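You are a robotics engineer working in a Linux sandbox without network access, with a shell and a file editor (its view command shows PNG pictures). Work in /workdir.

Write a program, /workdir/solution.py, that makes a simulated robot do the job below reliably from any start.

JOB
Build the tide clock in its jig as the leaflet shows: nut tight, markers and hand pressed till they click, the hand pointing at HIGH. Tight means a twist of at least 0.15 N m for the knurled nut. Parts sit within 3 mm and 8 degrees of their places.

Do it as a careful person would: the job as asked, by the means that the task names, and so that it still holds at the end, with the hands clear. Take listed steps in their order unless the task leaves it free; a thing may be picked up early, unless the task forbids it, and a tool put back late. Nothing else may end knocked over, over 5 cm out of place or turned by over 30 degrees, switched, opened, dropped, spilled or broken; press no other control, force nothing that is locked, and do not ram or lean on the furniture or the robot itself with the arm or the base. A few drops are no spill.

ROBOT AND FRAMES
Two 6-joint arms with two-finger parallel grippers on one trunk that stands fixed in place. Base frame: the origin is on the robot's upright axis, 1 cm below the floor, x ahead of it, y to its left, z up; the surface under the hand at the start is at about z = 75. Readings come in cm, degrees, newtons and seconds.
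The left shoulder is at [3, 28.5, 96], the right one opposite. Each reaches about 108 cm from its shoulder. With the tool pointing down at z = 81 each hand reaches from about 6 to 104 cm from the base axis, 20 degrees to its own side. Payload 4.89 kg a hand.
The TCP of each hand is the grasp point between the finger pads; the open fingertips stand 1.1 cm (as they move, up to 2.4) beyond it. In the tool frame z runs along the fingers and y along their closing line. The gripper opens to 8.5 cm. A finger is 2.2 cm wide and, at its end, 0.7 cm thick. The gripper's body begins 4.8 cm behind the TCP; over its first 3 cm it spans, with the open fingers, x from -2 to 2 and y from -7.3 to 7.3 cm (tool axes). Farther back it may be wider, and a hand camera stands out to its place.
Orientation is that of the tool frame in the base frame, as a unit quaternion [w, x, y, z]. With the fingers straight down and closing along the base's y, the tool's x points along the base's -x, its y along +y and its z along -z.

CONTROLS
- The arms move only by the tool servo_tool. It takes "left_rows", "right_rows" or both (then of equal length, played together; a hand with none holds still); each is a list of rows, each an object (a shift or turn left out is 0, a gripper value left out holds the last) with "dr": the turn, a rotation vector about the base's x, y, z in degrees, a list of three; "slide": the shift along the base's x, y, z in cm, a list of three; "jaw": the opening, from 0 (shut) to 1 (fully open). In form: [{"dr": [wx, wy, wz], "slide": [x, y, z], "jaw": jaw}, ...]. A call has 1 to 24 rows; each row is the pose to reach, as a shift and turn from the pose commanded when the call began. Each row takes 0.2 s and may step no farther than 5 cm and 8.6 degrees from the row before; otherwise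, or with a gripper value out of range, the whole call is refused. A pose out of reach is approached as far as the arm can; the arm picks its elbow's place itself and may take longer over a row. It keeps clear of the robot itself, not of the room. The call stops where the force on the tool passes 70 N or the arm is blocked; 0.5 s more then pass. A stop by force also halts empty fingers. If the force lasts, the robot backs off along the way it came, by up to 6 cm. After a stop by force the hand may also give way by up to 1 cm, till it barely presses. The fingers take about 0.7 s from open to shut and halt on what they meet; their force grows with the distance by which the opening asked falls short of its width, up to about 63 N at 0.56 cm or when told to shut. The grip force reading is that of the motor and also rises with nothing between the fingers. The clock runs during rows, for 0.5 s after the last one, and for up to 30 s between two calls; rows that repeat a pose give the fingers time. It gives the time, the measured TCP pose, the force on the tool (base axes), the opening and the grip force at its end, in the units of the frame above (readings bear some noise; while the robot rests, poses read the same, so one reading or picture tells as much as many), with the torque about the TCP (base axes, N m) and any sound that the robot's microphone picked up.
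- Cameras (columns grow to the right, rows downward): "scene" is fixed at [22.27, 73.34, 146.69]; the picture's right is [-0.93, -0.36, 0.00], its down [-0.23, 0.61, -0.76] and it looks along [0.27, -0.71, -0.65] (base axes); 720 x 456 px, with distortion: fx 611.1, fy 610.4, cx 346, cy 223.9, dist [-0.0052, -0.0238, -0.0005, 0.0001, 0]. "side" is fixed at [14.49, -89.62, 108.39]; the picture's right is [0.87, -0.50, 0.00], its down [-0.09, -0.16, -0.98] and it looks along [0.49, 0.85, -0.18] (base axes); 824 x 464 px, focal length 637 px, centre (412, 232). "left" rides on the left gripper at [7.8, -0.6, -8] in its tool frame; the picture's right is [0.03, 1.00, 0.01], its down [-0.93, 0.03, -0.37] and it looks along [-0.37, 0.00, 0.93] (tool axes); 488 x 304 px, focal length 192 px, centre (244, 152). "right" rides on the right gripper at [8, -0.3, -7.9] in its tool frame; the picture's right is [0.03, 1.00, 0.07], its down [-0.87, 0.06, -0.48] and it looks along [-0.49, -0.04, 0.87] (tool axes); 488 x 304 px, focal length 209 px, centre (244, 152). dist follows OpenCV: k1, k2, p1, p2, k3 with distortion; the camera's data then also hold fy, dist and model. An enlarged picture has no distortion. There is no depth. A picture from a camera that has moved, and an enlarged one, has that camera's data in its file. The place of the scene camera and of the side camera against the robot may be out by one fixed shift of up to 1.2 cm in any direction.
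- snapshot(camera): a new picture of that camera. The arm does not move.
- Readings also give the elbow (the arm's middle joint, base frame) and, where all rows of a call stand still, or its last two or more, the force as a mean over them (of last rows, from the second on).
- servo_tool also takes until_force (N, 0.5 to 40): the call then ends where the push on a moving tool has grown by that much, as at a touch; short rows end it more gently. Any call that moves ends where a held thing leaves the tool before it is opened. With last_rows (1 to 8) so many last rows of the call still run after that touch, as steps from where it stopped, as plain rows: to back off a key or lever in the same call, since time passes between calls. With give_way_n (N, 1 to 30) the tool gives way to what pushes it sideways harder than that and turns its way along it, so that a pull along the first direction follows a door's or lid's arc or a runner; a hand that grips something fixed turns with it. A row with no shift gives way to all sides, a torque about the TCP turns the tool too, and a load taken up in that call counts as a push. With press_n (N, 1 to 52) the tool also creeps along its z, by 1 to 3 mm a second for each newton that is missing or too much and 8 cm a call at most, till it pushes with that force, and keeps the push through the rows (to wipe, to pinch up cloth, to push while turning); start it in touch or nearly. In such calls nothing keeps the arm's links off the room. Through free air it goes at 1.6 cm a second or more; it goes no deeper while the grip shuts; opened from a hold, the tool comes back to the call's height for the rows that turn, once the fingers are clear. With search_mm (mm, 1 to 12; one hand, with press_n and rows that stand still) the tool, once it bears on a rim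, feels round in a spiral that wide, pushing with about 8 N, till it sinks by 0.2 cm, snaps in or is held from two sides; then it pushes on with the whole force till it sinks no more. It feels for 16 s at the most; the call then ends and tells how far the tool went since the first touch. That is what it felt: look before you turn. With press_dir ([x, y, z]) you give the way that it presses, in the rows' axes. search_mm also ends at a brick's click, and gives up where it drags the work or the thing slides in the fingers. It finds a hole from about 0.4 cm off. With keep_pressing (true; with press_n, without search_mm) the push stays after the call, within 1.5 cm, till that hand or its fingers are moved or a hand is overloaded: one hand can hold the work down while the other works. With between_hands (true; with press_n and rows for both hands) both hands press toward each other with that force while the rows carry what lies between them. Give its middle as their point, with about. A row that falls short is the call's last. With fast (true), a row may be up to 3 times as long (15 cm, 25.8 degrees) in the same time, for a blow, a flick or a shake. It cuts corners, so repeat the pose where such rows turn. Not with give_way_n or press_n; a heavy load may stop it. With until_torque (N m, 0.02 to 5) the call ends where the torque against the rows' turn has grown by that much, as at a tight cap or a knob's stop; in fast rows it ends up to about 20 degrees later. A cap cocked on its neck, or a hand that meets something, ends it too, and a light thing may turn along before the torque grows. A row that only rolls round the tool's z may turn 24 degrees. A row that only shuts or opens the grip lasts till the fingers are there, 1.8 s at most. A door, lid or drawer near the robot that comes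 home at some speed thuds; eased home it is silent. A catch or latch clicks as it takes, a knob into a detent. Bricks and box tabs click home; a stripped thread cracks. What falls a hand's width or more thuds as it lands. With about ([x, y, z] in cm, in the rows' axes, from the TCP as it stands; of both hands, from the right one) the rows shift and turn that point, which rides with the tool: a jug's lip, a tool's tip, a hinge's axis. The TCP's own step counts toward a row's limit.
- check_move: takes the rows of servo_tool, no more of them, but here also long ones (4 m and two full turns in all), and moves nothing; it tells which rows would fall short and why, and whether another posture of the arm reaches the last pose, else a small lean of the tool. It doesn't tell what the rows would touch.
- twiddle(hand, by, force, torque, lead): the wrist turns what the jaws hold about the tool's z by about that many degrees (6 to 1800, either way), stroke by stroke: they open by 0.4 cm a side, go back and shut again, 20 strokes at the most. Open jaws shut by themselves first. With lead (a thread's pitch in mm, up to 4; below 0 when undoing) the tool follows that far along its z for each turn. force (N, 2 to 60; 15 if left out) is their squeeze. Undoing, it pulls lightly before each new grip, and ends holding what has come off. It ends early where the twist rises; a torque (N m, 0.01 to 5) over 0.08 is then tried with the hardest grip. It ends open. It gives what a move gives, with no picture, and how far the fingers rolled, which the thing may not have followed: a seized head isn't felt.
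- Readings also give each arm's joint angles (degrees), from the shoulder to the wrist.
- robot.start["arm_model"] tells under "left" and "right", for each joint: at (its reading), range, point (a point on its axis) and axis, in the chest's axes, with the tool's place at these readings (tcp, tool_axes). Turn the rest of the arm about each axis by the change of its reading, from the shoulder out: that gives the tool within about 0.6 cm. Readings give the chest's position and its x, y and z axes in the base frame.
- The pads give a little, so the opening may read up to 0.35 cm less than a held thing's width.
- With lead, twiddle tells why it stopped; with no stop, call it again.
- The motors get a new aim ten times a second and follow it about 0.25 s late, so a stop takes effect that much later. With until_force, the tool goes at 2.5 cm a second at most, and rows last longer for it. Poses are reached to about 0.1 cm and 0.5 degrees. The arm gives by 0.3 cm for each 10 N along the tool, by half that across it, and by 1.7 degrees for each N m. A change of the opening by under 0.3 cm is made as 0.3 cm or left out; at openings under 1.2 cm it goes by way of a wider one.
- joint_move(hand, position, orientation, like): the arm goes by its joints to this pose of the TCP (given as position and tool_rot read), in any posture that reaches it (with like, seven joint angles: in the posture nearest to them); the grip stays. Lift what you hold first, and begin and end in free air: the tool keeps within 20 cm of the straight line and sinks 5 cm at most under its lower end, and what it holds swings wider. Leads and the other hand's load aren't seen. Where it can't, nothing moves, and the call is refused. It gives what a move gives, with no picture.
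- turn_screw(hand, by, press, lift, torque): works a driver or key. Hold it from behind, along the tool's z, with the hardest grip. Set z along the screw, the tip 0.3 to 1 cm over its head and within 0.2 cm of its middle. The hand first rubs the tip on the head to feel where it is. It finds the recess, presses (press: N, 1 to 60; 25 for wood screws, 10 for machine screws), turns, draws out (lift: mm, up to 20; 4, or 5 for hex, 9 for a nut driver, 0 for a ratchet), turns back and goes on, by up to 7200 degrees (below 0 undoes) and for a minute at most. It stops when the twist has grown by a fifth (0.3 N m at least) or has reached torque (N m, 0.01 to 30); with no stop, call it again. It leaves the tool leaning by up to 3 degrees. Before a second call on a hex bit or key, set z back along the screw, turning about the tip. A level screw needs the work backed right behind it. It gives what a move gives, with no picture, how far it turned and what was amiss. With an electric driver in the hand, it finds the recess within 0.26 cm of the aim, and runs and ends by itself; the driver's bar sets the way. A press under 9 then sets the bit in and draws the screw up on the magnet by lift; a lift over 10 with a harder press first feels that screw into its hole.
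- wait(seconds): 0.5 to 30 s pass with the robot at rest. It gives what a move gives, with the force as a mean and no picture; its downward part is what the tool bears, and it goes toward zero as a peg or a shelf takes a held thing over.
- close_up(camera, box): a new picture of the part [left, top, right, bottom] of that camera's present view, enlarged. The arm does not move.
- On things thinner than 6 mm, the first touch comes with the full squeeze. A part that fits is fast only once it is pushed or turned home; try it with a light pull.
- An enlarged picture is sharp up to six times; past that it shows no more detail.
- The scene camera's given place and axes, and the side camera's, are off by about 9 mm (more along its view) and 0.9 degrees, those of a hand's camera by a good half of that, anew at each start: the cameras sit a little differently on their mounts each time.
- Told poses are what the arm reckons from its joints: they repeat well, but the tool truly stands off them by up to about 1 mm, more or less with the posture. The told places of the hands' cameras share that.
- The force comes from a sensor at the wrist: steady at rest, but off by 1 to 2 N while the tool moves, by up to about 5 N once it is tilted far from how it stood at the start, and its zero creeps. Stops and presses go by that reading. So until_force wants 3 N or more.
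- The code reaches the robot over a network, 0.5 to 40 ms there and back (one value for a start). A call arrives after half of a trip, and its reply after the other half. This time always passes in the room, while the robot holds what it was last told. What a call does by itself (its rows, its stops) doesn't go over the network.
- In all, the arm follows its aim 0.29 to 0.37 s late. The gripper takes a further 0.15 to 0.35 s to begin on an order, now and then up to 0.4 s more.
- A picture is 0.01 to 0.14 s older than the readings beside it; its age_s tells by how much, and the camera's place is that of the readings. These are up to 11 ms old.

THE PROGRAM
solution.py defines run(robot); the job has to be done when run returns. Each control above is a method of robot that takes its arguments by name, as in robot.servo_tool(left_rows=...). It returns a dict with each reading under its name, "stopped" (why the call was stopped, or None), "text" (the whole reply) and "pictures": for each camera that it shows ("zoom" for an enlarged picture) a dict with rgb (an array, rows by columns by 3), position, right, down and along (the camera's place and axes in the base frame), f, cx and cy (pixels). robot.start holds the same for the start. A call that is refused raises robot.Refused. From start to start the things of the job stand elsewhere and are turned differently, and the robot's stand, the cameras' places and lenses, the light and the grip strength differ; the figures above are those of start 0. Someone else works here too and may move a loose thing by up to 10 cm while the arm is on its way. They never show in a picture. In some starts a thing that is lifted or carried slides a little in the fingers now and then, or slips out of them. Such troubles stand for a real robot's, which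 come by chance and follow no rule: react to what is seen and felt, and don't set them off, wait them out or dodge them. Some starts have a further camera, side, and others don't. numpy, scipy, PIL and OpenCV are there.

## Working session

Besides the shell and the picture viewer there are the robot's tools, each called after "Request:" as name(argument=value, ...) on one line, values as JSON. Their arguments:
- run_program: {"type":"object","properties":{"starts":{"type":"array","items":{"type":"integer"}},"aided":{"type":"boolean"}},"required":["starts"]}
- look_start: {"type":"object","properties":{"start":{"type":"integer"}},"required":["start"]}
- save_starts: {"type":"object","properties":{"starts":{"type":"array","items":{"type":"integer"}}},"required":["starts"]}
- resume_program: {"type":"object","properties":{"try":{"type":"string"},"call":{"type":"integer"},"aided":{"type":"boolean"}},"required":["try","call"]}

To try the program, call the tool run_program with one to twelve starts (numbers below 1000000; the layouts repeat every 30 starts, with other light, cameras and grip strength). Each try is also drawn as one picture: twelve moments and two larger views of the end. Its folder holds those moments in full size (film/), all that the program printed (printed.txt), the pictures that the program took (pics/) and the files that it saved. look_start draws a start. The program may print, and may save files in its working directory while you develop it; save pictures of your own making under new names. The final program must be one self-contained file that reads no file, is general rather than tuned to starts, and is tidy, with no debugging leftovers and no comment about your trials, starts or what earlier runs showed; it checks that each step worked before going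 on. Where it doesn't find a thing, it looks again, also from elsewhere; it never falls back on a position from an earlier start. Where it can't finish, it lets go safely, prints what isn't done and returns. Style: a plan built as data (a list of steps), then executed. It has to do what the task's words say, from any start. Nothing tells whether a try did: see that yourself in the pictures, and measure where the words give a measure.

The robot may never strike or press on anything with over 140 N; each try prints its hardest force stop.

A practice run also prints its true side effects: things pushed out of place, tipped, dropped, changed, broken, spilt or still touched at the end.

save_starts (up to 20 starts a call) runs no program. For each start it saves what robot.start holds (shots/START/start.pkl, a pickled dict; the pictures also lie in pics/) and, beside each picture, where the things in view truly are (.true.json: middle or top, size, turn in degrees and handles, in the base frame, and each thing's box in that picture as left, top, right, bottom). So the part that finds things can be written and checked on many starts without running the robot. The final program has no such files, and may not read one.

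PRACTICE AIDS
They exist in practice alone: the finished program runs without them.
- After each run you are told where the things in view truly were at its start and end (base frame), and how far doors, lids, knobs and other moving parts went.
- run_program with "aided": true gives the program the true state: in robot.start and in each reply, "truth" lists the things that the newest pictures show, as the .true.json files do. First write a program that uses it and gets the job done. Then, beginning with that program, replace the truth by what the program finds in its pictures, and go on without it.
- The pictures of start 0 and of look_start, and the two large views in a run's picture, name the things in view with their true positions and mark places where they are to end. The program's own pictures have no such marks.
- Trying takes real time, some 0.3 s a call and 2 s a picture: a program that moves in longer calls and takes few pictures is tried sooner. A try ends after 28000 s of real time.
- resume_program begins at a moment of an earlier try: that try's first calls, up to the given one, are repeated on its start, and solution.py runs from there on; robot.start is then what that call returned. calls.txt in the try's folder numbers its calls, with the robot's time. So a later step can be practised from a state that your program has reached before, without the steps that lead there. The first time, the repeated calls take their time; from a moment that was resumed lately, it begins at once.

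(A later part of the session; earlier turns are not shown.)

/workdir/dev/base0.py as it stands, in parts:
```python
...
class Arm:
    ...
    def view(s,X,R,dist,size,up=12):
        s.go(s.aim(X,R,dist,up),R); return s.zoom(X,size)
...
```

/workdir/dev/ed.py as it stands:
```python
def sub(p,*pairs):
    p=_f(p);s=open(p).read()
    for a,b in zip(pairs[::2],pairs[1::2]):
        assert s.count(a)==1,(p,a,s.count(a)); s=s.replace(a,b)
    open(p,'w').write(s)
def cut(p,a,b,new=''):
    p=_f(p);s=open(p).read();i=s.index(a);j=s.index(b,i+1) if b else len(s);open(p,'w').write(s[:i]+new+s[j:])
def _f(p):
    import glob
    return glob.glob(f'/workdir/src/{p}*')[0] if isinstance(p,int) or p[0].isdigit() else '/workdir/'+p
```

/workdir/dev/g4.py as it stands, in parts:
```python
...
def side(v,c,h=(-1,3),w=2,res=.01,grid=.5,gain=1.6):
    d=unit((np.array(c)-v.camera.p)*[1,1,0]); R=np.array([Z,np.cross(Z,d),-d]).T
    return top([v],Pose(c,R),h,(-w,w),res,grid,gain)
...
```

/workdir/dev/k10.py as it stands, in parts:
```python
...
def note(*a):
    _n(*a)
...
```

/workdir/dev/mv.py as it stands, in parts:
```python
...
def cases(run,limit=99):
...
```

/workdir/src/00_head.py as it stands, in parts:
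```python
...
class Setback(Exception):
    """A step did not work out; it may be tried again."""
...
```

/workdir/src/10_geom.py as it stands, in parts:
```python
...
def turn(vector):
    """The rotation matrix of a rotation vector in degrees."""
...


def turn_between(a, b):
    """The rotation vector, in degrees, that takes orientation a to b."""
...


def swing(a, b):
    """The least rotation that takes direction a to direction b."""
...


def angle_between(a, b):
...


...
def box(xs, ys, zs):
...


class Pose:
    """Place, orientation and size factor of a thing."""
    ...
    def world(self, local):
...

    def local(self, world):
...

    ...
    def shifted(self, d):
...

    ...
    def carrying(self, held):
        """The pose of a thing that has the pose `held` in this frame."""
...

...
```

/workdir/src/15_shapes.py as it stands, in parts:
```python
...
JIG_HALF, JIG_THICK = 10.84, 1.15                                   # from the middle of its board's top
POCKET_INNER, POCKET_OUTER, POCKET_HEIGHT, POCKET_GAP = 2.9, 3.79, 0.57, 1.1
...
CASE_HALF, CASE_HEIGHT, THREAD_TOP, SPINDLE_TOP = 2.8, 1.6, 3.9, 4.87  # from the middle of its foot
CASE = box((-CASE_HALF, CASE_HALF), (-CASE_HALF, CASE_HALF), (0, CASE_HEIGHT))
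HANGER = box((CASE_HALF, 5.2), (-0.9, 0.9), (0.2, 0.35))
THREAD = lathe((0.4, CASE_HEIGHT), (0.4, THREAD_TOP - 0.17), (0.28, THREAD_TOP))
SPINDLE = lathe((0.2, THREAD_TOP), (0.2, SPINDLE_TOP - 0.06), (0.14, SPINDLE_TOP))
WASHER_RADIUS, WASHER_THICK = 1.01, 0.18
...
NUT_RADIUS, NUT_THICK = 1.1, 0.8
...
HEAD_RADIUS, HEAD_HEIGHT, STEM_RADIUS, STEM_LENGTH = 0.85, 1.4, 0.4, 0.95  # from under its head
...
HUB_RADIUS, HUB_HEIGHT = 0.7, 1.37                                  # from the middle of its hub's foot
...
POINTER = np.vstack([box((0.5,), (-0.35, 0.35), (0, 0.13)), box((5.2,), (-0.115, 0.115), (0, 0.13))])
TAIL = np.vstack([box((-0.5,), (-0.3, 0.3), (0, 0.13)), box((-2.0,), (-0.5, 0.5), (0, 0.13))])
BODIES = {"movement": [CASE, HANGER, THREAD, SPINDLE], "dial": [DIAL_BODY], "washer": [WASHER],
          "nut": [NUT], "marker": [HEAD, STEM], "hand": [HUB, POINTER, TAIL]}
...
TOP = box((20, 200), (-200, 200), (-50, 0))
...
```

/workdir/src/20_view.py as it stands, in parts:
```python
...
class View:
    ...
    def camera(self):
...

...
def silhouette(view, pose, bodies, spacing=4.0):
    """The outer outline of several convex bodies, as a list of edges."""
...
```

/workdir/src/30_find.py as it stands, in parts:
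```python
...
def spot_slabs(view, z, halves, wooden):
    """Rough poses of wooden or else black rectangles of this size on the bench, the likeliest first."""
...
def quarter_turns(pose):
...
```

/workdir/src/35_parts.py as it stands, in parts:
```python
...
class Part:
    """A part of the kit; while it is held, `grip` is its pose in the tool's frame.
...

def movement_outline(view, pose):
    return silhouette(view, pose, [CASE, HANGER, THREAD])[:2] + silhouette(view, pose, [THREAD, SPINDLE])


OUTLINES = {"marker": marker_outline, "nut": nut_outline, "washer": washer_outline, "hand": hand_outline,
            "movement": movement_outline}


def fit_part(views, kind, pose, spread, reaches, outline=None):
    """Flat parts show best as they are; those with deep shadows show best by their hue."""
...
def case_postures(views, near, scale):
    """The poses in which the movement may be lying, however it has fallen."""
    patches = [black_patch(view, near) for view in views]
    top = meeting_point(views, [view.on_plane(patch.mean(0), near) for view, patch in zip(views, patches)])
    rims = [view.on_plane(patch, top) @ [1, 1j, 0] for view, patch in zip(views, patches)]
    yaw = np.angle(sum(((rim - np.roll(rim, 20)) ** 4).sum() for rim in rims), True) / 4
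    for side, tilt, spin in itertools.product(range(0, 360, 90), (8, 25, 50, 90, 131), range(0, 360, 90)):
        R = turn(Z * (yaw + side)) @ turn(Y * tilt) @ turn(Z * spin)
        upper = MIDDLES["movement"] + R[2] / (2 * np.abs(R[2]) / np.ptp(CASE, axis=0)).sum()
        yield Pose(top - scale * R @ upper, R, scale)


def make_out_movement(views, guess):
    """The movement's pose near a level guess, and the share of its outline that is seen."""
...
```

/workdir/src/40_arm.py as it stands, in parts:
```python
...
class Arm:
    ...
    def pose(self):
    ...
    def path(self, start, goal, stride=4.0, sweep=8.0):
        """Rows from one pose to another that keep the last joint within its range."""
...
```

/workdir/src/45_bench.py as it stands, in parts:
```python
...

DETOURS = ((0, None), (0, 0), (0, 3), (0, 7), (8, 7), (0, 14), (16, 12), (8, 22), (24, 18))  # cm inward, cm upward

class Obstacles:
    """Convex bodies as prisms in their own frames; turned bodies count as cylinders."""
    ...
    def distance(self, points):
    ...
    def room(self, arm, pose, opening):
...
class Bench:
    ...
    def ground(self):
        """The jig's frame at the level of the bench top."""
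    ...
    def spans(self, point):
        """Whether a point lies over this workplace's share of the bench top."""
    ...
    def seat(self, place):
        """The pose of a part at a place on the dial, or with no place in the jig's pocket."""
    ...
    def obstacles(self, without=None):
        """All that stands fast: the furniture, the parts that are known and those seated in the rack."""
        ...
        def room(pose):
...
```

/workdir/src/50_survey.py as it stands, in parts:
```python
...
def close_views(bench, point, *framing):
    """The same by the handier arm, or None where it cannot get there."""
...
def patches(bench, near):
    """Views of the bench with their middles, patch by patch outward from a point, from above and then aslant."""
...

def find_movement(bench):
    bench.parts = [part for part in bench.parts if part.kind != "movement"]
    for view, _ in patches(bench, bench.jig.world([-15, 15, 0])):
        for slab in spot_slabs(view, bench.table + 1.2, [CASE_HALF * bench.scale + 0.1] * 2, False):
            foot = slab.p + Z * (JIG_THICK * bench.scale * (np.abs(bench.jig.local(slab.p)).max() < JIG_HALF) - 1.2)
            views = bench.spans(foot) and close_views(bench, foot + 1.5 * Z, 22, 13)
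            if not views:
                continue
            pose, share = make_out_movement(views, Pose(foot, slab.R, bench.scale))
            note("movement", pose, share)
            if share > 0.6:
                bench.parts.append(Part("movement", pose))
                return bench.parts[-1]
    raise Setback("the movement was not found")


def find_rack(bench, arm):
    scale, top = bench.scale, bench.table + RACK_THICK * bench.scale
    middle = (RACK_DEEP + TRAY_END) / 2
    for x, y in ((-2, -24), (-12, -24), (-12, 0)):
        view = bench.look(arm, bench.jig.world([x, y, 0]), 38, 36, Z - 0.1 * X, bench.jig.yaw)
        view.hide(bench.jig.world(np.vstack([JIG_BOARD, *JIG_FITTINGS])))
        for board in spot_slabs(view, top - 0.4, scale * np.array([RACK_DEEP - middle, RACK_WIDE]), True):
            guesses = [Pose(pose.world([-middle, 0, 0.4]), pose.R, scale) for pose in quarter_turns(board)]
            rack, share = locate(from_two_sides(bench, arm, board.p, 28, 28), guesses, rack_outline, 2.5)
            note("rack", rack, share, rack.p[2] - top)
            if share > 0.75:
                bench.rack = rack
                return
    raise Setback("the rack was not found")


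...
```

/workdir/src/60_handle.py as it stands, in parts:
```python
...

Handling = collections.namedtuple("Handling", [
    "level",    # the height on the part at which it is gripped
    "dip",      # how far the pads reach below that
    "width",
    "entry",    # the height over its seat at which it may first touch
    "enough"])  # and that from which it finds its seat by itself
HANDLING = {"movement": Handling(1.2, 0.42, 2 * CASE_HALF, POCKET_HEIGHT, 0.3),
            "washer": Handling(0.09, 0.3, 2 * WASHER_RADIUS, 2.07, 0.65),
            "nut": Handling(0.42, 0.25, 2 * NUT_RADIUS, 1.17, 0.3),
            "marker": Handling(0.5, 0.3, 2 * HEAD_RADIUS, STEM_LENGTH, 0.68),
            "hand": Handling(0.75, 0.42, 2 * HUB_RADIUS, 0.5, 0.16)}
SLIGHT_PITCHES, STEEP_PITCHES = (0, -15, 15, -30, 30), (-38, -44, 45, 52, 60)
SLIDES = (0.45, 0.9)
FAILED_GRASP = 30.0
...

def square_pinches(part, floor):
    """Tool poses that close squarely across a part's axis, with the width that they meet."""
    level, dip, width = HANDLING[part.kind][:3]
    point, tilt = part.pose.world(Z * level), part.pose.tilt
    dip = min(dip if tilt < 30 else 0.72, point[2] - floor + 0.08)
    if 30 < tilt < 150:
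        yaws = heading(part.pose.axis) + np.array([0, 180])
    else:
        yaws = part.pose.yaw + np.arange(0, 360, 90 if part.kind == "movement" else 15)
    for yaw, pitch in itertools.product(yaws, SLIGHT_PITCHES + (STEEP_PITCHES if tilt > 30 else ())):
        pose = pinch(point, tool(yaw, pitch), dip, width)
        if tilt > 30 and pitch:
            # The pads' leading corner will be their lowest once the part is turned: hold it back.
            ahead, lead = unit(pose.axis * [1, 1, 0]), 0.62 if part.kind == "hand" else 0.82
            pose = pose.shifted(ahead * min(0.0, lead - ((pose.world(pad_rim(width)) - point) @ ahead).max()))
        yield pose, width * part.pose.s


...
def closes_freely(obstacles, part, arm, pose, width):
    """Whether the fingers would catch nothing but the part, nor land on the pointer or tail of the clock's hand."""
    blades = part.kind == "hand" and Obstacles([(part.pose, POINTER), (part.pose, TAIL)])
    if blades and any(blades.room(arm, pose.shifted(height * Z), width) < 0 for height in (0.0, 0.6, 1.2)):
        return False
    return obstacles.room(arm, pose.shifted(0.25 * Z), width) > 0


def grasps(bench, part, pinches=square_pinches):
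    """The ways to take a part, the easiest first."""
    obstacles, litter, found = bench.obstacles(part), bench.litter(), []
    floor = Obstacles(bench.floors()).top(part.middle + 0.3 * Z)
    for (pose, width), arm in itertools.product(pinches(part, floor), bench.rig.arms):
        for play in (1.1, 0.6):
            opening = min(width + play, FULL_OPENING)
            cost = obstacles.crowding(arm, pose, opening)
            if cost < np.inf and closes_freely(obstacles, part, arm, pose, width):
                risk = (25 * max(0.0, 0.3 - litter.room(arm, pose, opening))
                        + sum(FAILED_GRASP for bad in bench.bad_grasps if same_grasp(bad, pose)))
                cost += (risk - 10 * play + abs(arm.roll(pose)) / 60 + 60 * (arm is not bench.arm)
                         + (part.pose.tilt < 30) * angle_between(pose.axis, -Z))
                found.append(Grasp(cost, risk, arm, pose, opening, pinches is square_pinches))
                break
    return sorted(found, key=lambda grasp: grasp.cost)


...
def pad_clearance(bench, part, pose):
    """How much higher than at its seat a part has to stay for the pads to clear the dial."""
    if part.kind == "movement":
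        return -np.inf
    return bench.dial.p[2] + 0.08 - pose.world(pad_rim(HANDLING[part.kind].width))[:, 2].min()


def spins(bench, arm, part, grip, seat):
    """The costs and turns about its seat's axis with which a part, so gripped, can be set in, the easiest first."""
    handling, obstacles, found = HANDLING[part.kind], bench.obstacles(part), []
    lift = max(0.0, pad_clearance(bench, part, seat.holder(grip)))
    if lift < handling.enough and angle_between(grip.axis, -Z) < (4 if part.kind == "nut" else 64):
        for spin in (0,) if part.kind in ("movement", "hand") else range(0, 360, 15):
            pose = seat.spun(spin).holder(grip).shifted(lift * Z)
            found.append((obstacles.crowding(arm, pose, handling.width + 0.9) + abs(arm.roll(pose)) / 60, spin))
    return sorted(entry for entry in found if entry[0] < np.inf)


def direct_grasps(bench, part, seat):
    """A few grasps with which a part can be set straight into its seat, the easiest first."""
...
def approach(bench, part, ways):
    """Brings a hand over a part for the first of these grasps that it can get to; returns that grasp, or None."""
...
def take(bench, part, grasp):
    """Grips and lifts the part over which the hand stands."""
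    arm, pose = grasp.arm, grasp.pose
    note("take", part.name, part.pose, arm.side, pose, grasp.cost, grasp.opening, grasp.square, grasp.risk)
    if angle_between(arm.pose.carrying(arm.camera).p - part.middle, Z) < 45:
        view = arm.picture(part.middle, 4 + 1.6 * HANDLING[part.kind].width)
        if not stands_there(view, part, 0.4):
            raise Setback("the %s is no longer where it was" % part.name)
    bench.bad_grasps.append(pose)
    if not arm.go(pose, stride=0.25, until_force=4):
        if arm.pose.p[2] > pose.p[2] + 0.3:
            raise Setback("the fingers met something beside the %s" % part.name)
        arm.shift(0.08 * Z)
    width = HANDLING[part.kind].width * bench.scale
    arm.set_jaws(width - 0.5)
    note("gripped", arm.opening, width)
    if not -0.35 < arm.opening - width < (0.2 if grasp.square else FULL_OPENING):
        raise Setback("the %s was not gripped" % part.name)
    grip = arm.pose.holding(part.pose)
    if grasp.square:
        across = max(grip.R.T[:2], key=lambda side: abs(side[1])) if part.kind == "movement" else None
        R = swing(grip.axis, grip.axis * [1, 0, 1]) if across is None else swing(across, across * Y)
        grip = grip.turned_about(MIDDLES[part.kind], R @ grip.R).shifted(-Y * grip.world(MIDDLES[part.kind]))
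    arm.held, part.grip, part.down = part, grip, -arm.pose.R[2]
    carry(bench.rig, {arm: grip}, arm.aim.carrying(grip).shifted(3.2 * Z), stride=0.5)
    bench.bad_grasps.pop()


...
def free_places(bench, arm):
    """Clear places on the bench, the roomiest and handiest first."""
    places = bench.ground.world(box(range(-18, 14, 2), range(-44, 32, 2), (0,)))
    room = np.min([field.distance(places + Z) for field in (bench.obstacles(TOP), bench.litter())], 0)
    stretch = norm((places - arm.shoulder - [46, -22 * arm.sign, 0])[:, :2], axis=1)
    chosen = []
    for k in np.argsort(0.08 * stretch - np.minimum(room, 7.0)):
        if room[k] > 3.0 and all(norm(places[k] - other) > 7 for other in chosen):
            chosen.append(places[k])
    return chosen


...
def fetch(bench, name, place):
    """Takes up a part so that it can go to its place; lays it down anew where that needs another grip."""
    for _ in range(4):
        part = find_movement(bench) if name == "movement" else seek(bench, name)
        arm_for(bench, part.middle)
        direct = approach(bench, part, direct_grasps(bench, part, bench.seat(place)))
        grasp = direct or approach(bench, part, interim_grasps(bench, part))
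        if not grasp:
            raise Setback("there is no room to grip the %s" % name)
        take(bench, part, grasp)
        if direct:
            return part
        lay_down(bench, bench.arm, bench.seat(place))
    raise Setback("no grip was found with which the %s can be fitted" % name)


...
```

View /workdir/v/m.png

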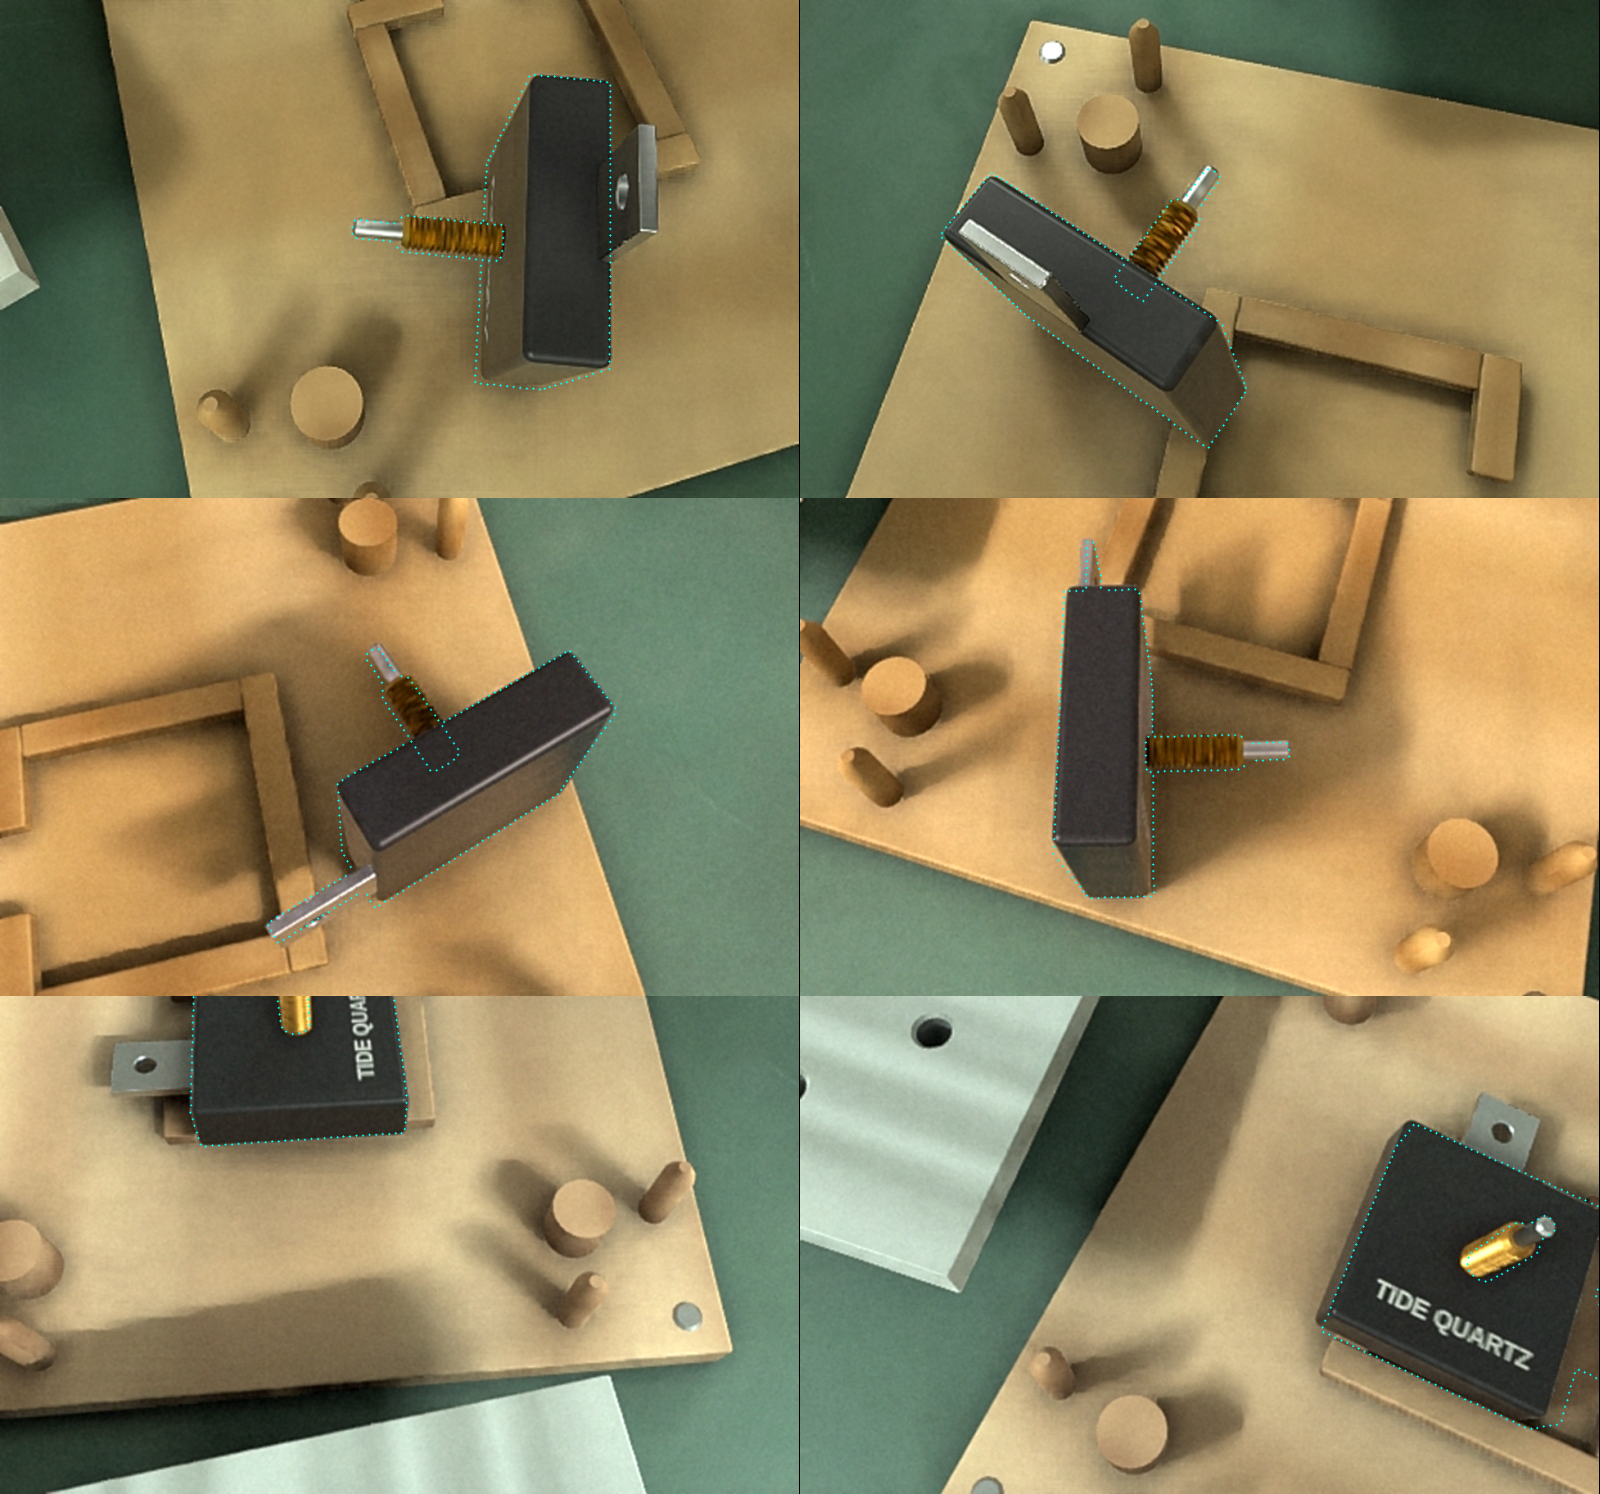

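```bash
cd /workdir/dev; cat > /tmp/e4.py <<'E'
from ed import *
sub(35,'''    return silhouette(view, pose, [CASE, HANGER, THREAD])[:2] + silhouette(view, pose, [THREAD, SPINDLE])
''','''    ahead, _, above = pose.local(view.camera.p)
    return (silhouette(view, pose, [CASE, HANGER, THREAD])[:1]
            + silhouette(view, pose, [HANGER, THREAD] + [CASE] * int(ahead < CASE_HALF), 3.0)[:1]
            + silhouette(view, pose, [THREAD, SPINDLE] + [CASE] * int(above < CASE_HEIGHT))[:2])
''',
'''        yield Pose(top - scale * R @ upper, R, scale)
''','''        if R[2, 0] > -0.9:
            yield Pose(top - scale * R @ upper, R, scale)
''')
E
cat > /tmp/s4.py <<'E'
import sys,time;sys.path.insert(0,'/workdir/dev')
from mv import *
from multiprocessing import Pool
def one(a):
    r,k=a
    b,cs=cases(r,k+1);n,vs,p,sh=cs[k]
    q,s2=make_out_movement(vs,Pose(p.p+[.3,-.3,0],p.R@turn(4*Z),p.s));return r,k,p,sh,q,s2
jobs=[(os.path.basename(r),0) for r in sorted(glob.glob('/workdir/runs/0[23][569]_*')) if os.path.basename(r)[:3] in('025','029','036','039')][1:]
jobs+=[('040.31',1),('040.31',2),('040.37',1),('040.37',2),('040.35',1),('040.38',1),('040.40',1),('040.41',1)]
if len(sys.argv)>1: exec(sys.argv[1],G)
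with Pool(8) as P: R=P.map(one,jobs)
print(np.mean([x[3] for x in R[:-8]]),np.mean([x[5] for x in R[:-8]]),sorted(round(x[5],2) for x in R[:-8])[:4])
for r,k,p,sh,q,s2 in R:
    if k or norm(p.p-q.p)>.08 or norm(turn_between(p.R,q.R))>1: print(r,p,sh,q,q.R[:,0],round(s2,2))
E
nproc; python /tmp/s4.py; PYTHONPATH=. python /tmp/e4.py; python /tmp/s4.py;  python /tmp/s4.py "HANGER[:]=box((CASE_HALF, 5.2), (-0.9, 0.9), (0.2, 0.42))"
```

```text
2Traceback (most recent call last):
  File "/tmp/s4.py", line 11, in <module>
    with Pool(8) as P: R=P.map(one,jobs)
                         ~~~~~^^^^^^^^^^
    return self._map_async(func, iterable, mapstar, chunksize).get()
           ~~~~~~~~~~~~~~~~~~~~~~~~~~~~~~~~~~~~~~~~~~~~~~~~~~~~~~~^^
    raise self._value
multiprocessing.pool.MaybeEncodingError: Error sending result: '[('025_start54', 0, <[33.01 24.19 74.53] yaw-88.4 tilt0.0>, 0.848, <[33.01 24.19 74.54] yaw-88.4 tilt0.0>, np.float64(0.8482142857142857)), ('025_start55', 0, <[25.14 15.82 73.69] yaw73.7 tilt0.0>, 0.835, <[25.14 15.82 73.7 ] yaw73.7 tilt0.0>, np.float64(0.8408408408408409))]'. Reason: 'PicklingError("Can't pickle <class 'Pose'>: attribute lookup Pose on builtins failed")'
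Traceback (most recent call last):
  File "/tmp/s4.py", line 11, in <module>
    with Pool(8) as P: R=P.map(one,jobs)
                         ~~~~~^^^^^^^^^^
multiprocessing.pool.MaybeEncodingError: Error sending result: '[('025_start58', 0, <[34.89 36.09 72.99] yaw-9.6 tilt0.0>, 0.907, <[34.89 36.09 72.98] yaw-9.6 tilt0.0>, np.float64(0.9146005509641874)), ('025_start59', 0, <[48.33 22.   73.14] yaw154.9 tilt0.0>, 0.856, <[48.33 22.   73.12] yaw154.9 tilt0.0>, np.float64(0.8325123152709359))]'. Reason: 'PicklingError("Can't pickle <class 'Pose'>: attribute lookup Pose on builtins failed")'
Traceback (most recent call last):
  File "/tmp/s4.py", line 11, in <module>
    with Pool(8) as P: R=P.map(one,jobs)
                         ~~~~~^^^^^^^^^^
multiprocessing.pool.MaybeEncodingError: Error sending result: '[('025_start44', 0, <[41.88 15.94 73.81] yaw-107.1 tilt0.0>, 0.892, <[41.88 15.95 73.8 ] yaw-107.2 tilt0.0>, np.float64(0.8970976253298153)), ('025_start51', 0, <[37.57 -7.9  73.63] yaw115.5 tilt0.0>, 0.895, <[37.57 -7.9  73.61] yaw115.5 tilt0.0>, np.float64(0.8486352357320099))]'. Reason: 'PicklingError("Can't pickle <class 'Pose'>: attribute lookup Pose on builtins failed")'
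```

```bash
cd /workdir/dev; sed -i 's/^with Pool(8) as P: R=P.map(one,jobs)/R=list(map(one,jobs))/' /tmp/s4.py; python /tmp/s4.py;  python /tmp/s4.py "HANGER[:]=box((CASE_HALF, 5.2), (-0.9, 0.9), (0.2, 0.42))"
```

```text
0.8431428571428573 0.8356447884339453 [np.float64(0.66), np.float64(0.71), np.float64(0.73), np.float64(0.74)]
040.31 <[56.49  1.86 76.36] yaw-16.6 tilt0.0> 0.122 <[54.35 -1.17 79.39] axis65 tilt86.8> [-0.15  0.01  0.99] 0.53
040.31 <[55.66  2.87 75.95] yaw-123.1 tilt0.0> 0.139 <[54.38 -1.19 79.37] axis65 tilt86.8> [-0.14  0.    0.99] 0.5
040.37 <[52.02  7.97 74.04] yaw-157.6 tilt0.0> 0.248 <[49.9  11.81 77.36] axis-67 tilt89.4> [0.92 0.39 0.04] 0.58
040.37 <[52.6  10.49 74.38] yaw-156.0 tilt0.0> 0.212 <[49.88 11.81 77.4 ] axis-67 tilt89.4> [0.92 0.39 0.03] 0.56
040.35 <[46.52 -6.53 75.76] yaw-61.6 tilt0.0> 0.197 <[46.85 -6.1  76.34] yaw-2.0 tilt10.5> [ 1.   -0.03  0.07] 0.76
040.38 <[49.37 -3.42 75.04] yaw-22.4 tilt0.0> 0.568 <[49.55 -3.4  74.81] yaw-23.0 tilt8.9> [ 0.91 -0.39  0.13] 0.79
040.40 <[55.13  8.37 75.57] yaw75.8 tilt0.0> 0.543 <[55.25  8.38 75.36] yaw76.4 tilt7.9> [0.23 0.97 0.06] 0.78
040.41 <[41.19 15.11 75.61] yaw91.0 tilt0.0> 0.532 <[41.33 15.19 75.6 ] axis-171 tilt14.8> [-0.03  1.    0.03] 0.69
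0.8431428571428573 0.8450234536908344 [np.float64(0.72), np.float64(0.73), np.float64(0.76), np.float64(0.77)]
040.31 <[56.49  1.86 76.36] yaw-16.6 tilt0.0> 0.122 <[54.33 -1.24 79.8 ] axis66 tilt86.1> [-0.16 -0.    0.99] 0.58
040.31 <[55.66  2.87 75.95] yaw-123.1 tilt0.0> 0.139 <[54.35 -1.21 79.49] axis65 tilt86.2> [-0.15 -0.    0.99] 0.46
040.37 <[52.02  7.97 74.04] yaw-157.6 tilt0.0> 0.248 <[49.87 11.8  77.38] axis-67 tilt89.6> [0.92 0.4  0.02] 0.56
040.37 <[52.6  10.49 74.38] yaw-156.0 tilt0.0> 0.212 <[49.84 11.81 77.41] axis-67 tilt89.5> [0.92 0.4  0.01] 0.55
040.35 <[46.52 -6.53 75.76] yaw-61.6 tilt0.0> 0.197 <[46.85 -6.11 76.32] yaw-1.9 tilt10.0> [ 1.   -0.03  0.06] 0.74
040.38 <[49.37 -3.42 75.04] yaw-22.4 tilt0.0> 0.568 <[49.53 -3.42 74.86] yaw-22.8 tilt8.8> [ 0.91 -0.38  0.13] 0.82
040.40 <[55.13  8.37 75.57] yaw75.8 tilt0.0> 0.543 <[55.24  8.37 75.36] yaw76.3 tilt7.3> [0.24 0.97 0.05] 0.78
040.41 <[41.19 15.11 75.61] yaw91.0 tilt0.0> 0.532 <[41.33 15.18 75.58] axis-173 tilt14.6> [-0.03  1.    0.02] 0.71
```

```bash
cd /workdir/dev; cat > /tmp/e5.py <<'E'
from ed import *
cut(35,'def movement_outline(view, pose):','OUTLINES = ','''def movement_outline(view, pose):
    ahead, _, above = pose.local(view.camera.p)
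    upturned_side = [CASE[np.argsort(CASE @ pose.R[2])[4:]]] * int(pose.tilt > 60)
    return (silhouette(view, pose, [CASE, HANGER, THREAD])[:1] + silhouette(view, pose, upturned_side, 3.0)
            + silhouette(view, pose, [HANGER, THREAD] + [CASE] * int(ahead < CASE_HALF), 3.0)[:1]
            + silhouette(view, pose, [THREAD, SPINDLE] + [CASE] * int(above < CASE_HEIGHT))[:2])


''')
sub(15,'(0.2, 0.35))','(0.2, 0.42))')
E
PYTHONPATH=. python /tmp/e5.py; python /tmp/s4.py; python /tmp/s4.py "CASE[:]=box((-2.77,2.77),(-2.77,2.77),(0.03,1.57))"
```

```text
0.8431428571428573 0.8450234536908344 [np.float64(0.72), np.float64(0.73), np.float64(0.76), np.float64(0.77)]
040.31 <[56.49  1.86 76.36] yaw-16.6 tilt0.0> 0.122 <[54.38 -1.17 79.4 ] axis66 tilt86.6> [-0.9   0.41 -0.13] 0.57
040.31 <[55.66  2.87 75.95] yaw-123.1 tilt0.0> 0.139 <[54.42 -1.19 79.35] axis66 tilt86.7> [-0.91  0.41 -0.12] 0.61
040.37 <[52.02  7.97 74.04] yaw-157.6 tilt0.0> 0.248 <[49.88 11.79 77.44] axis-67 tilt89.9> [ 0.92  0.39 -0.  ] 0.56
040.37 <[52.6  10.49 74.38] yaw-156.0 tilt0.0> 0.212 <[49.87 11.79 77.46] axis-68 tilt89.7> [ 0.92  0.38 -0.  ] 0.53
040.35 <[46.52 -6.53 75.76] yaw-61.6 tilt0.0> 0.197 <[46.85 -6.11 76.32] yaw-1.9 tilt10.0> [ 1.   -0.03  0.06] 0.74
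040.38 <[49.37 -3.42 75.04] yaw-22.4 tilt0.0> 0.568 <[49.53 -3.42 74.86] yaw-22.8 tilt8.8> [ 0.91 -0.38  0.13] 0.82
040.40 <[55.13  8.37 75.57] yaw75.8 tilt0.0> 0.543 <[55.24  8.37 75.36] yaw76.3 tilt7.3> [0.24 0.97 0.05] 0.78
040.41 <[41.19 15.11 75.61] yaw91.0 tilt0.0> 0.532 <[41.33 15.18 75.58] axis-173 tilt14.6> [-0.03  1.    0.02] 0.71
0.8431428571428573 0.8738538070418633 [np.float64(0.79), np.float64(0.8), np.float64(0.8), np.float64(0.81)]
040.31 <[56.49  1.86 76.36] yaw-16.6 tilt0.0> 0.122 <[54.39 -1.21 79.5 ] axis66 tilt87.4> [-0.14  0.01  0.99] 0.66
040.31 <[55.66  2.87 75.95] yaw-123.1 tilt0.0> 0.139 <[54.41 -1.21 79.46] axis66 tilt87.3> [-0.9   0.41 -0.13] 0.73
040.37 <[52.02  7.97 74.04] yaw-157.6 tilt0.0> 0.248 <[49.91 11.82 77.51] axis-68 tilt90.0> [ 0.93  0.38 -0.  ] 0.76
040.37 <[52.6  10.49 74.38] yaw-156.0 tilt0.0> 0.212 <[49.88 11.81 77.54] axis-68 tilt89.9> [ 0.93  0.37 -0.01] 0.78
040.35 <[46.52 -6.53 75.76] yaw-61.6 tilt0.0> 0.197 <[46.85 -6.12 76.43] yaw-1.6 tilt8.8> [ 1.   -0.03  0.04] 0.89
040.38 <[49.37 -3.42 75.04] yaw-22.4 tilt0.0> 0.568 <[49.49 -3.4  74.94] yaw-22.8 tilt8.0> [ 0.91 -0.38  0.13] 0.76
040.40 <[55.13  8.37 75.57] yaw75.8 tilt0.0> 0.543 <[55.25  8.37 75.48] yaw76.4 tilt7.4> [0.23 0.97 0.02] 0.77
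040.41 <[41.19 15.11 75.61] yaw91.0 tilt0.0> 0.532 <[41.32 15.17 75.64] axis-174 tilt14.4> [-0.03  1.    0.02] 0.79
```

```bash
cd /workdir/dev; for a in "2.75 0.05 1.55" "2.75 0.0 1.55" "2.77 0.0 1.54" "2.73 0.05 1.55"; do set -- $a; echo $a; python /tmp/s4.py "CASE[:]=box((-$1,$1),(-$1,$1),($2,$3))" | cut -c1-7,55-; done
```

```text
2.75 0.05 1.55
0.84314), np.float64(0.75), np.float64(0.76), np.float64(0.79)]
025_sta5 <[25.1 15.8 73.8] yaw73.5 tilt2.8> [ 0.28  0.96 -0.04] 0.86
040.31 54.39 -1.21 79.54] axis66 tilt87.7> [-0.14  0.02  0.99] 0.63
040.31 [54.42 -1.22 79.53] axis66 tilt87.4> [-0.9   0.41 -0.13] 0.68
040.37 [49.9  11.84 77.56] axis-68 tilt90.3> [0.93 0.38 0.  ] 0.71
040.37 [49.89 11.82 77.59] axis-68 tilt89.7> [ 0.93  0.37 -0.  ] 0.76
040.35 46.83 -6.12 76.47] yaw-1.7 tilt9.0> [ 1.   -0.03  0.04] 0.88
040.38 49.48 -3.41 74.9 ] yaw-22.6 tilt7.6> [ 0.92 -0.38  0.12] 0.84
040.40 5.25  8.36 75.5 ] yaw76.4 tilt7.7> [0.23 0.97 0.02] 0.75
040.41 1.32 15.15 75.61] axis-176 tilt14.1> [-0.03  1.    0.01] 0.87
2.75 0.0 1.55
0.84314), np.float64(0.76), np.float64(0.77), np.float64(0.8)]
025_sta5 <[25.1 15.8 73.8] yaw73.5 tilt2.9> [ 0.28  0.96 -0.04] 0.86
040.31 54.4  -1.2  79.53] axis66 tilt87.6> [-0.14  0.02  0.99] 0.68
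040.31 [54.43 -1.19 79.49] axis66 tilt87.3> [-0.9   0.41 -0.13] 0.7
040.37 [49.93 11.79 77.51] axis-68 tilt90.0> [ 0.93  0.37 -0.  ] 0.75
040.37 [49.91 11.79 77.56] axis-68 tilt89.9> [ 0.93  0.37 -0.  ] 0.75
040.35 46.83 -6.12 76.48] yaw-1.6 tilt8.9> [ 1.   -0.03  0.04] 0.89
040.38 49.48 -3.42 74.9 ] yaw-22.6 tilt7.6> [ 0.92 -0.38  0.12] 0.83
040.40 5.25  8.36 75.51] yaw76.4 tilt7.7> [0.23 0.97 0.02] 0.77
040.41 1.31 15.15 75.61] axis-176 tilt14.1> [-0.02  1.    0.01] 0.87
2.77 0.0 1.54
0.84314, np.float64(0.79), np.float64(0.79), np.float64(0.81)]
040.31 54.4  -1.18 79.51] axis66 tilt87.5> [-0.14  0.01  0.99] 0.69
040.31 [54.42 -1.18 79.46] axis66 tilt87.3> [-0.9   0.41 -0.13] 0.73
040.37 [49.93 11.78 77.5 ] axis-68 tilt89.9> [ 0.93  0.37 -0.  ] 0.76
040.37 [49.9  11.78 77.54] axis-68 tilt89.8> [ 0.93  0.37 -0.  ] 0.8
040.35 46.84 -6.13 76.45] yaw-1.6 tilt8.8> [ 1.   -0.03  0.04] 0.88
040.38 49.48 -3.4  74.97] yaw-22.7 tilt7.7> [ 0.92 -0.38  0.12] 0.78
040.40 5.24  8.36 75.48] yaw76.3 tilt7.1> [0.24 0.97 0.02] 0.81
040.41 1.31 15.17 75.66] axis-175 tilt14.3> [-0.03  1.    0.01] 0.81
2.73 0.05 1.55
0.84314), np.float64(0.71), np.float64(0.73), np.float64(0.74)]
025_sta5 <[25.1  15.79 73.81] yaw73.5 tilt3.4> [ 0.28  0.96 -0.05] 0.83
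029_sta2 <[46.35 -6.04 74.06] yaw83.0 tilt0.0> [0.12 0.99 0.  ] 0.73
029_sta793 <[39.88 25.97 73.46] yaw-127.9 tilt0.0> [-0.61 -0.79  0.  ] 0.74
029_sta56 <[46.64 26.07 73.93] yaw-76.9 tilt0.0> [ 0.23 -0.97  0.  ] 0.78
040.31 54.4  -1.21 79.58] axis66 tilt87.7> [-0.14  0.02  0.99] 0.56
040.31 [54.43 -1.23 79.58] axis66 tilt87.5> [-0.9   0.41 -0.14] 0.67
040.37 [49.89 11.84 77.59] axis-68 tilt90.3> [0.93 0.38 0.  ] 0.69
040.37 [49.88 11.82 77.61] axis-68 tilt89.8> [ 0.93  0.38 -0.  ] 0.73
040.35 46.82 -6.11 76.5 ] yaw-1.8 tilt9.2> [ 1.   -0.03  0.04] 0.84
040.38 49.46 -3.37 74.97] yaw-23.0 tilt7.3> [ 0.91 -0.39  0.11] 0.82
040.40 5.14  8.43 75.72] yaw75.5 tilt0.0> [0.25 0.97 0.  ] 0.71
040.41 1.32 15.14 75.61] axis-177 tilt14.0> [-0.02  1.    0.01] 0.88
```

```bash
cd /workdir/dev; cat > /tmp/e6.py <<'E'
from ed import *
sub(15,'CASE = box((-CASE_HALF, CASE_HALF), (-CASE_HALF, CASE_HALF), (0, CASE_HEIGHT))','CASE = box((-2.77, 2.77), (-2.77, 2.77), (0, 1.55))                 # less its rounded edges')
cut(50,'def find_movement(bench):','def find_rack(bench, arm):','''def examine_slab(bench, slab):
    """The movement, if a black slab turns out to be it in close views."""
    top = slab.p + Z * (0.3 + JIG_THICK * (np.abs(bench.jig.local(slab.p)).max() < JIG_HALF))
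    for _ in range(2):
        views = bench.spans(top) and close_views(bench, top, 22, 13)
        if not views:
            break
        pose, share = make_out_movement(views, Pose(top - 1.5 * Z, slab.R, bench.scale))
        note("movement", pose, share)
        if share < 0.42 or norm(pose.world(1.5 * Z) - top) < 2.2:
            return Part("movement", pose) if share > 0.57 else None
        top = pose.world(1.5 * Z)
    return None


def find_movement(bench):
    """Looks over the bench for the movement, lying flat or else standing on an edge."""
    half = CASE_HALF * bench.scale + 0.1
    near, bench.last_seen = bench.jig.world([-15, 15, 0]) if bench.last_seen is None else bench.last_seen, None
    for view, _ in patches(bench, near):
        for height, halves in ((1.2, (half, half)), (5.5, (half, 1.0))):
            for slab in spot_slabs(view, bench.table + height, halves, False):
                part = examine_slab(bench, slab)
                if part:
                    bench.parts = [part]
                    return part
    raise Setback("the movement was not found")


''')
sub(45,'''DETOURS = ((0, None), (0, 0), (0, 3), (0, 7), (8, 7), (0, 14), (16, 12), (8, 22), (24, 18))  # cm inward, cm upward''',
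'''# How far a way may swerve inward and upward, in cm.
DETOURS = ((0, None), (0, 0), (0, 1.8), (0, 3.5), (0, 7), (8, 7), (0, 14), (16, 12), (8, 22), (24, 18))''')
cut(60,'Handling = collections','SLIGHT_PITCHES,','''Handling = collections.namedtuple("Handling", [
    "level",    # the height on the part at which it is gripped
    "dip",      # how far the pads reach below that
    "width",
    "slant",    # how far from upright the tool may be that sets it in
    "entry",    # the height over its seat at which it may first touch
    "enough"])  # and that from which it finds its seat by itself
HANDLING = {"movement": Handling(1.2, 0.42, 2 * CASE_HALF, 32, POCKET_HEIGHT, 0.3),
            "washer": Handling(0.09, 0.3, 2 * WASHER_RADIUS, 64, 2.07, 0.65),
            "nut": Handling(0.42, 0.25, 2 * NUT_RADIUS, 4, 1.17, 0.3),
            "marker": Handling(0.5, 0.3, 2 * HEAD_RADIUS, 64, STEM_LENGTH, 0.68),
            "hand": Handling(0.75, 0.42, 2 * HUB_RADIUS, 64, 0.5, 0.16)}
''')
sub(60,'''def square_pinches(part, floor):''','''def case_side(pose, way):
    """The direction straight across the movement's case that is nearest to this one."""
    return max((side.R[:, 0] for side in quarter_turns(pose)), key=lambda across: across @ way)


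def square_pinches(part, floor):''',
'0.62 if part.kind == "hand" else 0.82','0.62 if part.kind in ("hand", "movement") else 0.82',
'''        yield pose, width * part.pose.s
''','''        if part.kind == "movement":
            pose = Pose(point, swing(pose.R[:, 1], case_side(part.pose, pose.R[:, 1]))).carrying(pose.shifted(-point))
        yield pose, width * part.pose.s
''',
'''    """Whether the fingers would catch nothing but the part, nor land on the pointer or tail of the clock's hand."""
    blades = part.kind == "hand" and Obstacles([(part.pose, POINTER), (part.pose, TAIL)])
    if blades and any(blades.room(''','''    """Whether the fingers would catch nothing but the part, nor land on what sticks out of it."""
    limbs = part.kind in ("hand", "movement") and Obstacles([(part.pose, body) for body in BODIES[part.kind][1:]])
    if limbs and any(limbs.room(''',
'(part.pose.tilt < 30) * angle_between(pose.axis, -Z))','(part.pose.tilt < 30) * angle_between(pose.axis, -part.pose.axis))',
'< (4 if part.kind == "nut" else 64):','< handling.slant:',
'''        across = max(grip.R.T[:2], key=lambda side: abs(side[1])) if part.kind == "movement" else None
        R = swing(grip.axis, grip.axis * [1, 0, 1]) if across is None else swing(across, across * Y)
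''','''        R = swing(case_side(grip, Y), Y) if part.kind == "movement" else swing(grip.axis, grip.axis * [1, 0, 1])
''',
'''        direct = approach(bench, part, direct_grasps(bench, part, bench.seat(place)))
''','''        tumbled = part.kind == "movement" and part.pose.tilt > 30
        direct = not tumbled and approach(bench, part, direct_grasps(bench, part, bench.seat(place)))
''',
'''    """Clear places on the bench, the roomiest and handiest first."""
    places = bench.ground.world(box(range(-18, 14, 2), range(-44, 32, 2), (0,)))''','''    """Clear places on as much of the bench as has been looked over, the roomiest and handiest first."""
    places = bench.ground.world(box(range(-18, 14, 2), range(-44, 32, 2), (0,)) if bench.rack
                                else box(range(-20, 14, 2), range(6, 32, 2), (0,)))''')
E
PYTHONPATH=. python /tmp/e6.py; python final.py; cd ..; ls runs/040_start31/ck*; ls runs/040_start37/ck*; cat > /tmp/s5.py <<'E'
import sys,time;sys.path.insert(0,'/workdir/dev')
from mv import *
for r in sorted(glob.glob('/workdir/runs/03[69]_*')):
    r=os.path.basename(r);b,cs=cases(r,1);p=cs[0][2]
    fp=free_places(b,b.left)
    print(r,b.ground.local(p.p),[ (b.ground.local(x)[:2],b.obstacles(TOP).distance(x[None]+Z).round(1)) for x in fp[:2]])
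E
python /tmp/s5.py
```

```text
undefined set()
unused method hues
 unused method darkness
set() 2435 lines
runs/040_start31/ck_47_0.pkl
runs/040_start31/ck_66_d.pkl
runs/040_start37/ck_47_0.pkl
runs/040_start37/ck_66_d.pkl
036_start71 [-16.7   -1.09  -0.05] [(array([-18.,   6.]), array([7.])), (array([-20.,  14.]), array([7.3]))]
036_start72 [-19.57   2.59  -0.1 ] [(array([ 8., 18.]), array([6.7])), (array([-8., 18.]), array([7.]))]
036_start73 [-18.25 -11.04  -0.16] [(array([ 8., 18.]), array([7.5])), (array([ 6., 26.]), array([7.3]))]
036_start74 [-14.92   5.31  -0.01] [(array([-18.,   8.]), array([7.3])), (array([-18.,  18.]), array([7.2]))]
036_start75 [-17.52  11.75  -0.15] [(array([12., 30.]), array([6.4])), (array([-16.,  30.]), array([7.6]))]
036_start76 [-18.19   0.6   -0.08] [(array([-18.,  10.]), array([7.7])), (array([-16.,  18.]), array([7.4]))]
036_start77 [-18.99  20.84  -0.29] [(array([-18.,   8.]), array([7.8])), (array([-20.,  16.]), array([7.9]))]
036_start78 [-16.26  16.02  -0.15] [(array([-18.,   6.]), array([7.3])), (array([-18.,  14.]), array([8.1]))]
036_start79 [-10.45  21.4   -0.08] [(array([-10.,  18.]), array([7.2])), (array([-10.,  26.]), array([7.9]))]
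036_start80 [-16.6   25.01  -0.08] [(array([-16.,  20.]), array([8.2])), (array([-16.,  28.]), array([8.1]))]
036_start81 [-14.87  -9.13  -0.07] [(array([ 8., 18.]), array([6.2])), (array([-18.,  16.]), array([7.8]))]
036_start82 [-12.55  22.99  -0.15] [(array([-14.,  28.]), array([8.5])), (array([-14.,  20.]), array([8.]))]
039_start78 [-16.22  16.06  -0.14] [(array([-18.,   6.]), array([7.4])), (array([-18.,  14.]), array([8.1]))]
039_start83 [-15.24  -5.12  -0.08] [(array([ 6., 18.]), array([7.])), (array([-18.,   6.]), array([7.7]))]
039_start84 [-17.08  15.81  -0.1 ] [(array([-16.,  16.]), array([7.8])), (array([-18.,   8.]), array([7.5]))]
039_start85 [-19.69   2.11  -0.11] [(array([-16.,  16.]), array([7.9])), (array([-18.,   6.]), array([7.6]))]
039_start88 [-11.88  24.38  -0.09] [(array([-12.,  18.]), array([7.2])), (array([-18.,   8.]), array([7.1]))]
039_start89 [-14.15  13.61  -0.18] [(array([-18.,  12.]), array([7.4])), (array([-16.,  20.]), array([7.1]))]
039_start90 [-19.73  10.65  -0.12] [(array([-18.,  12.]), array([7.7])), (array([-18.,  20.]), array([7.7]))]
039_start91 [-16.99  19.34  -0.1 ] [(array([-12.,  20.]), array([7.1])), (array([-16.,  26.]), array([8.9]))]
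039_start92 [-17.35  22.13  -0.11] [(array([-14.,  18.]), array([7.])), (array([-20.,   6.]), array([8.5]))]
039_start93 [-17.72  17.53  -0.26] [(array([-18.,  14.]), array([7.3])), (array([-20.,  22.]), array([7.9]))]
```

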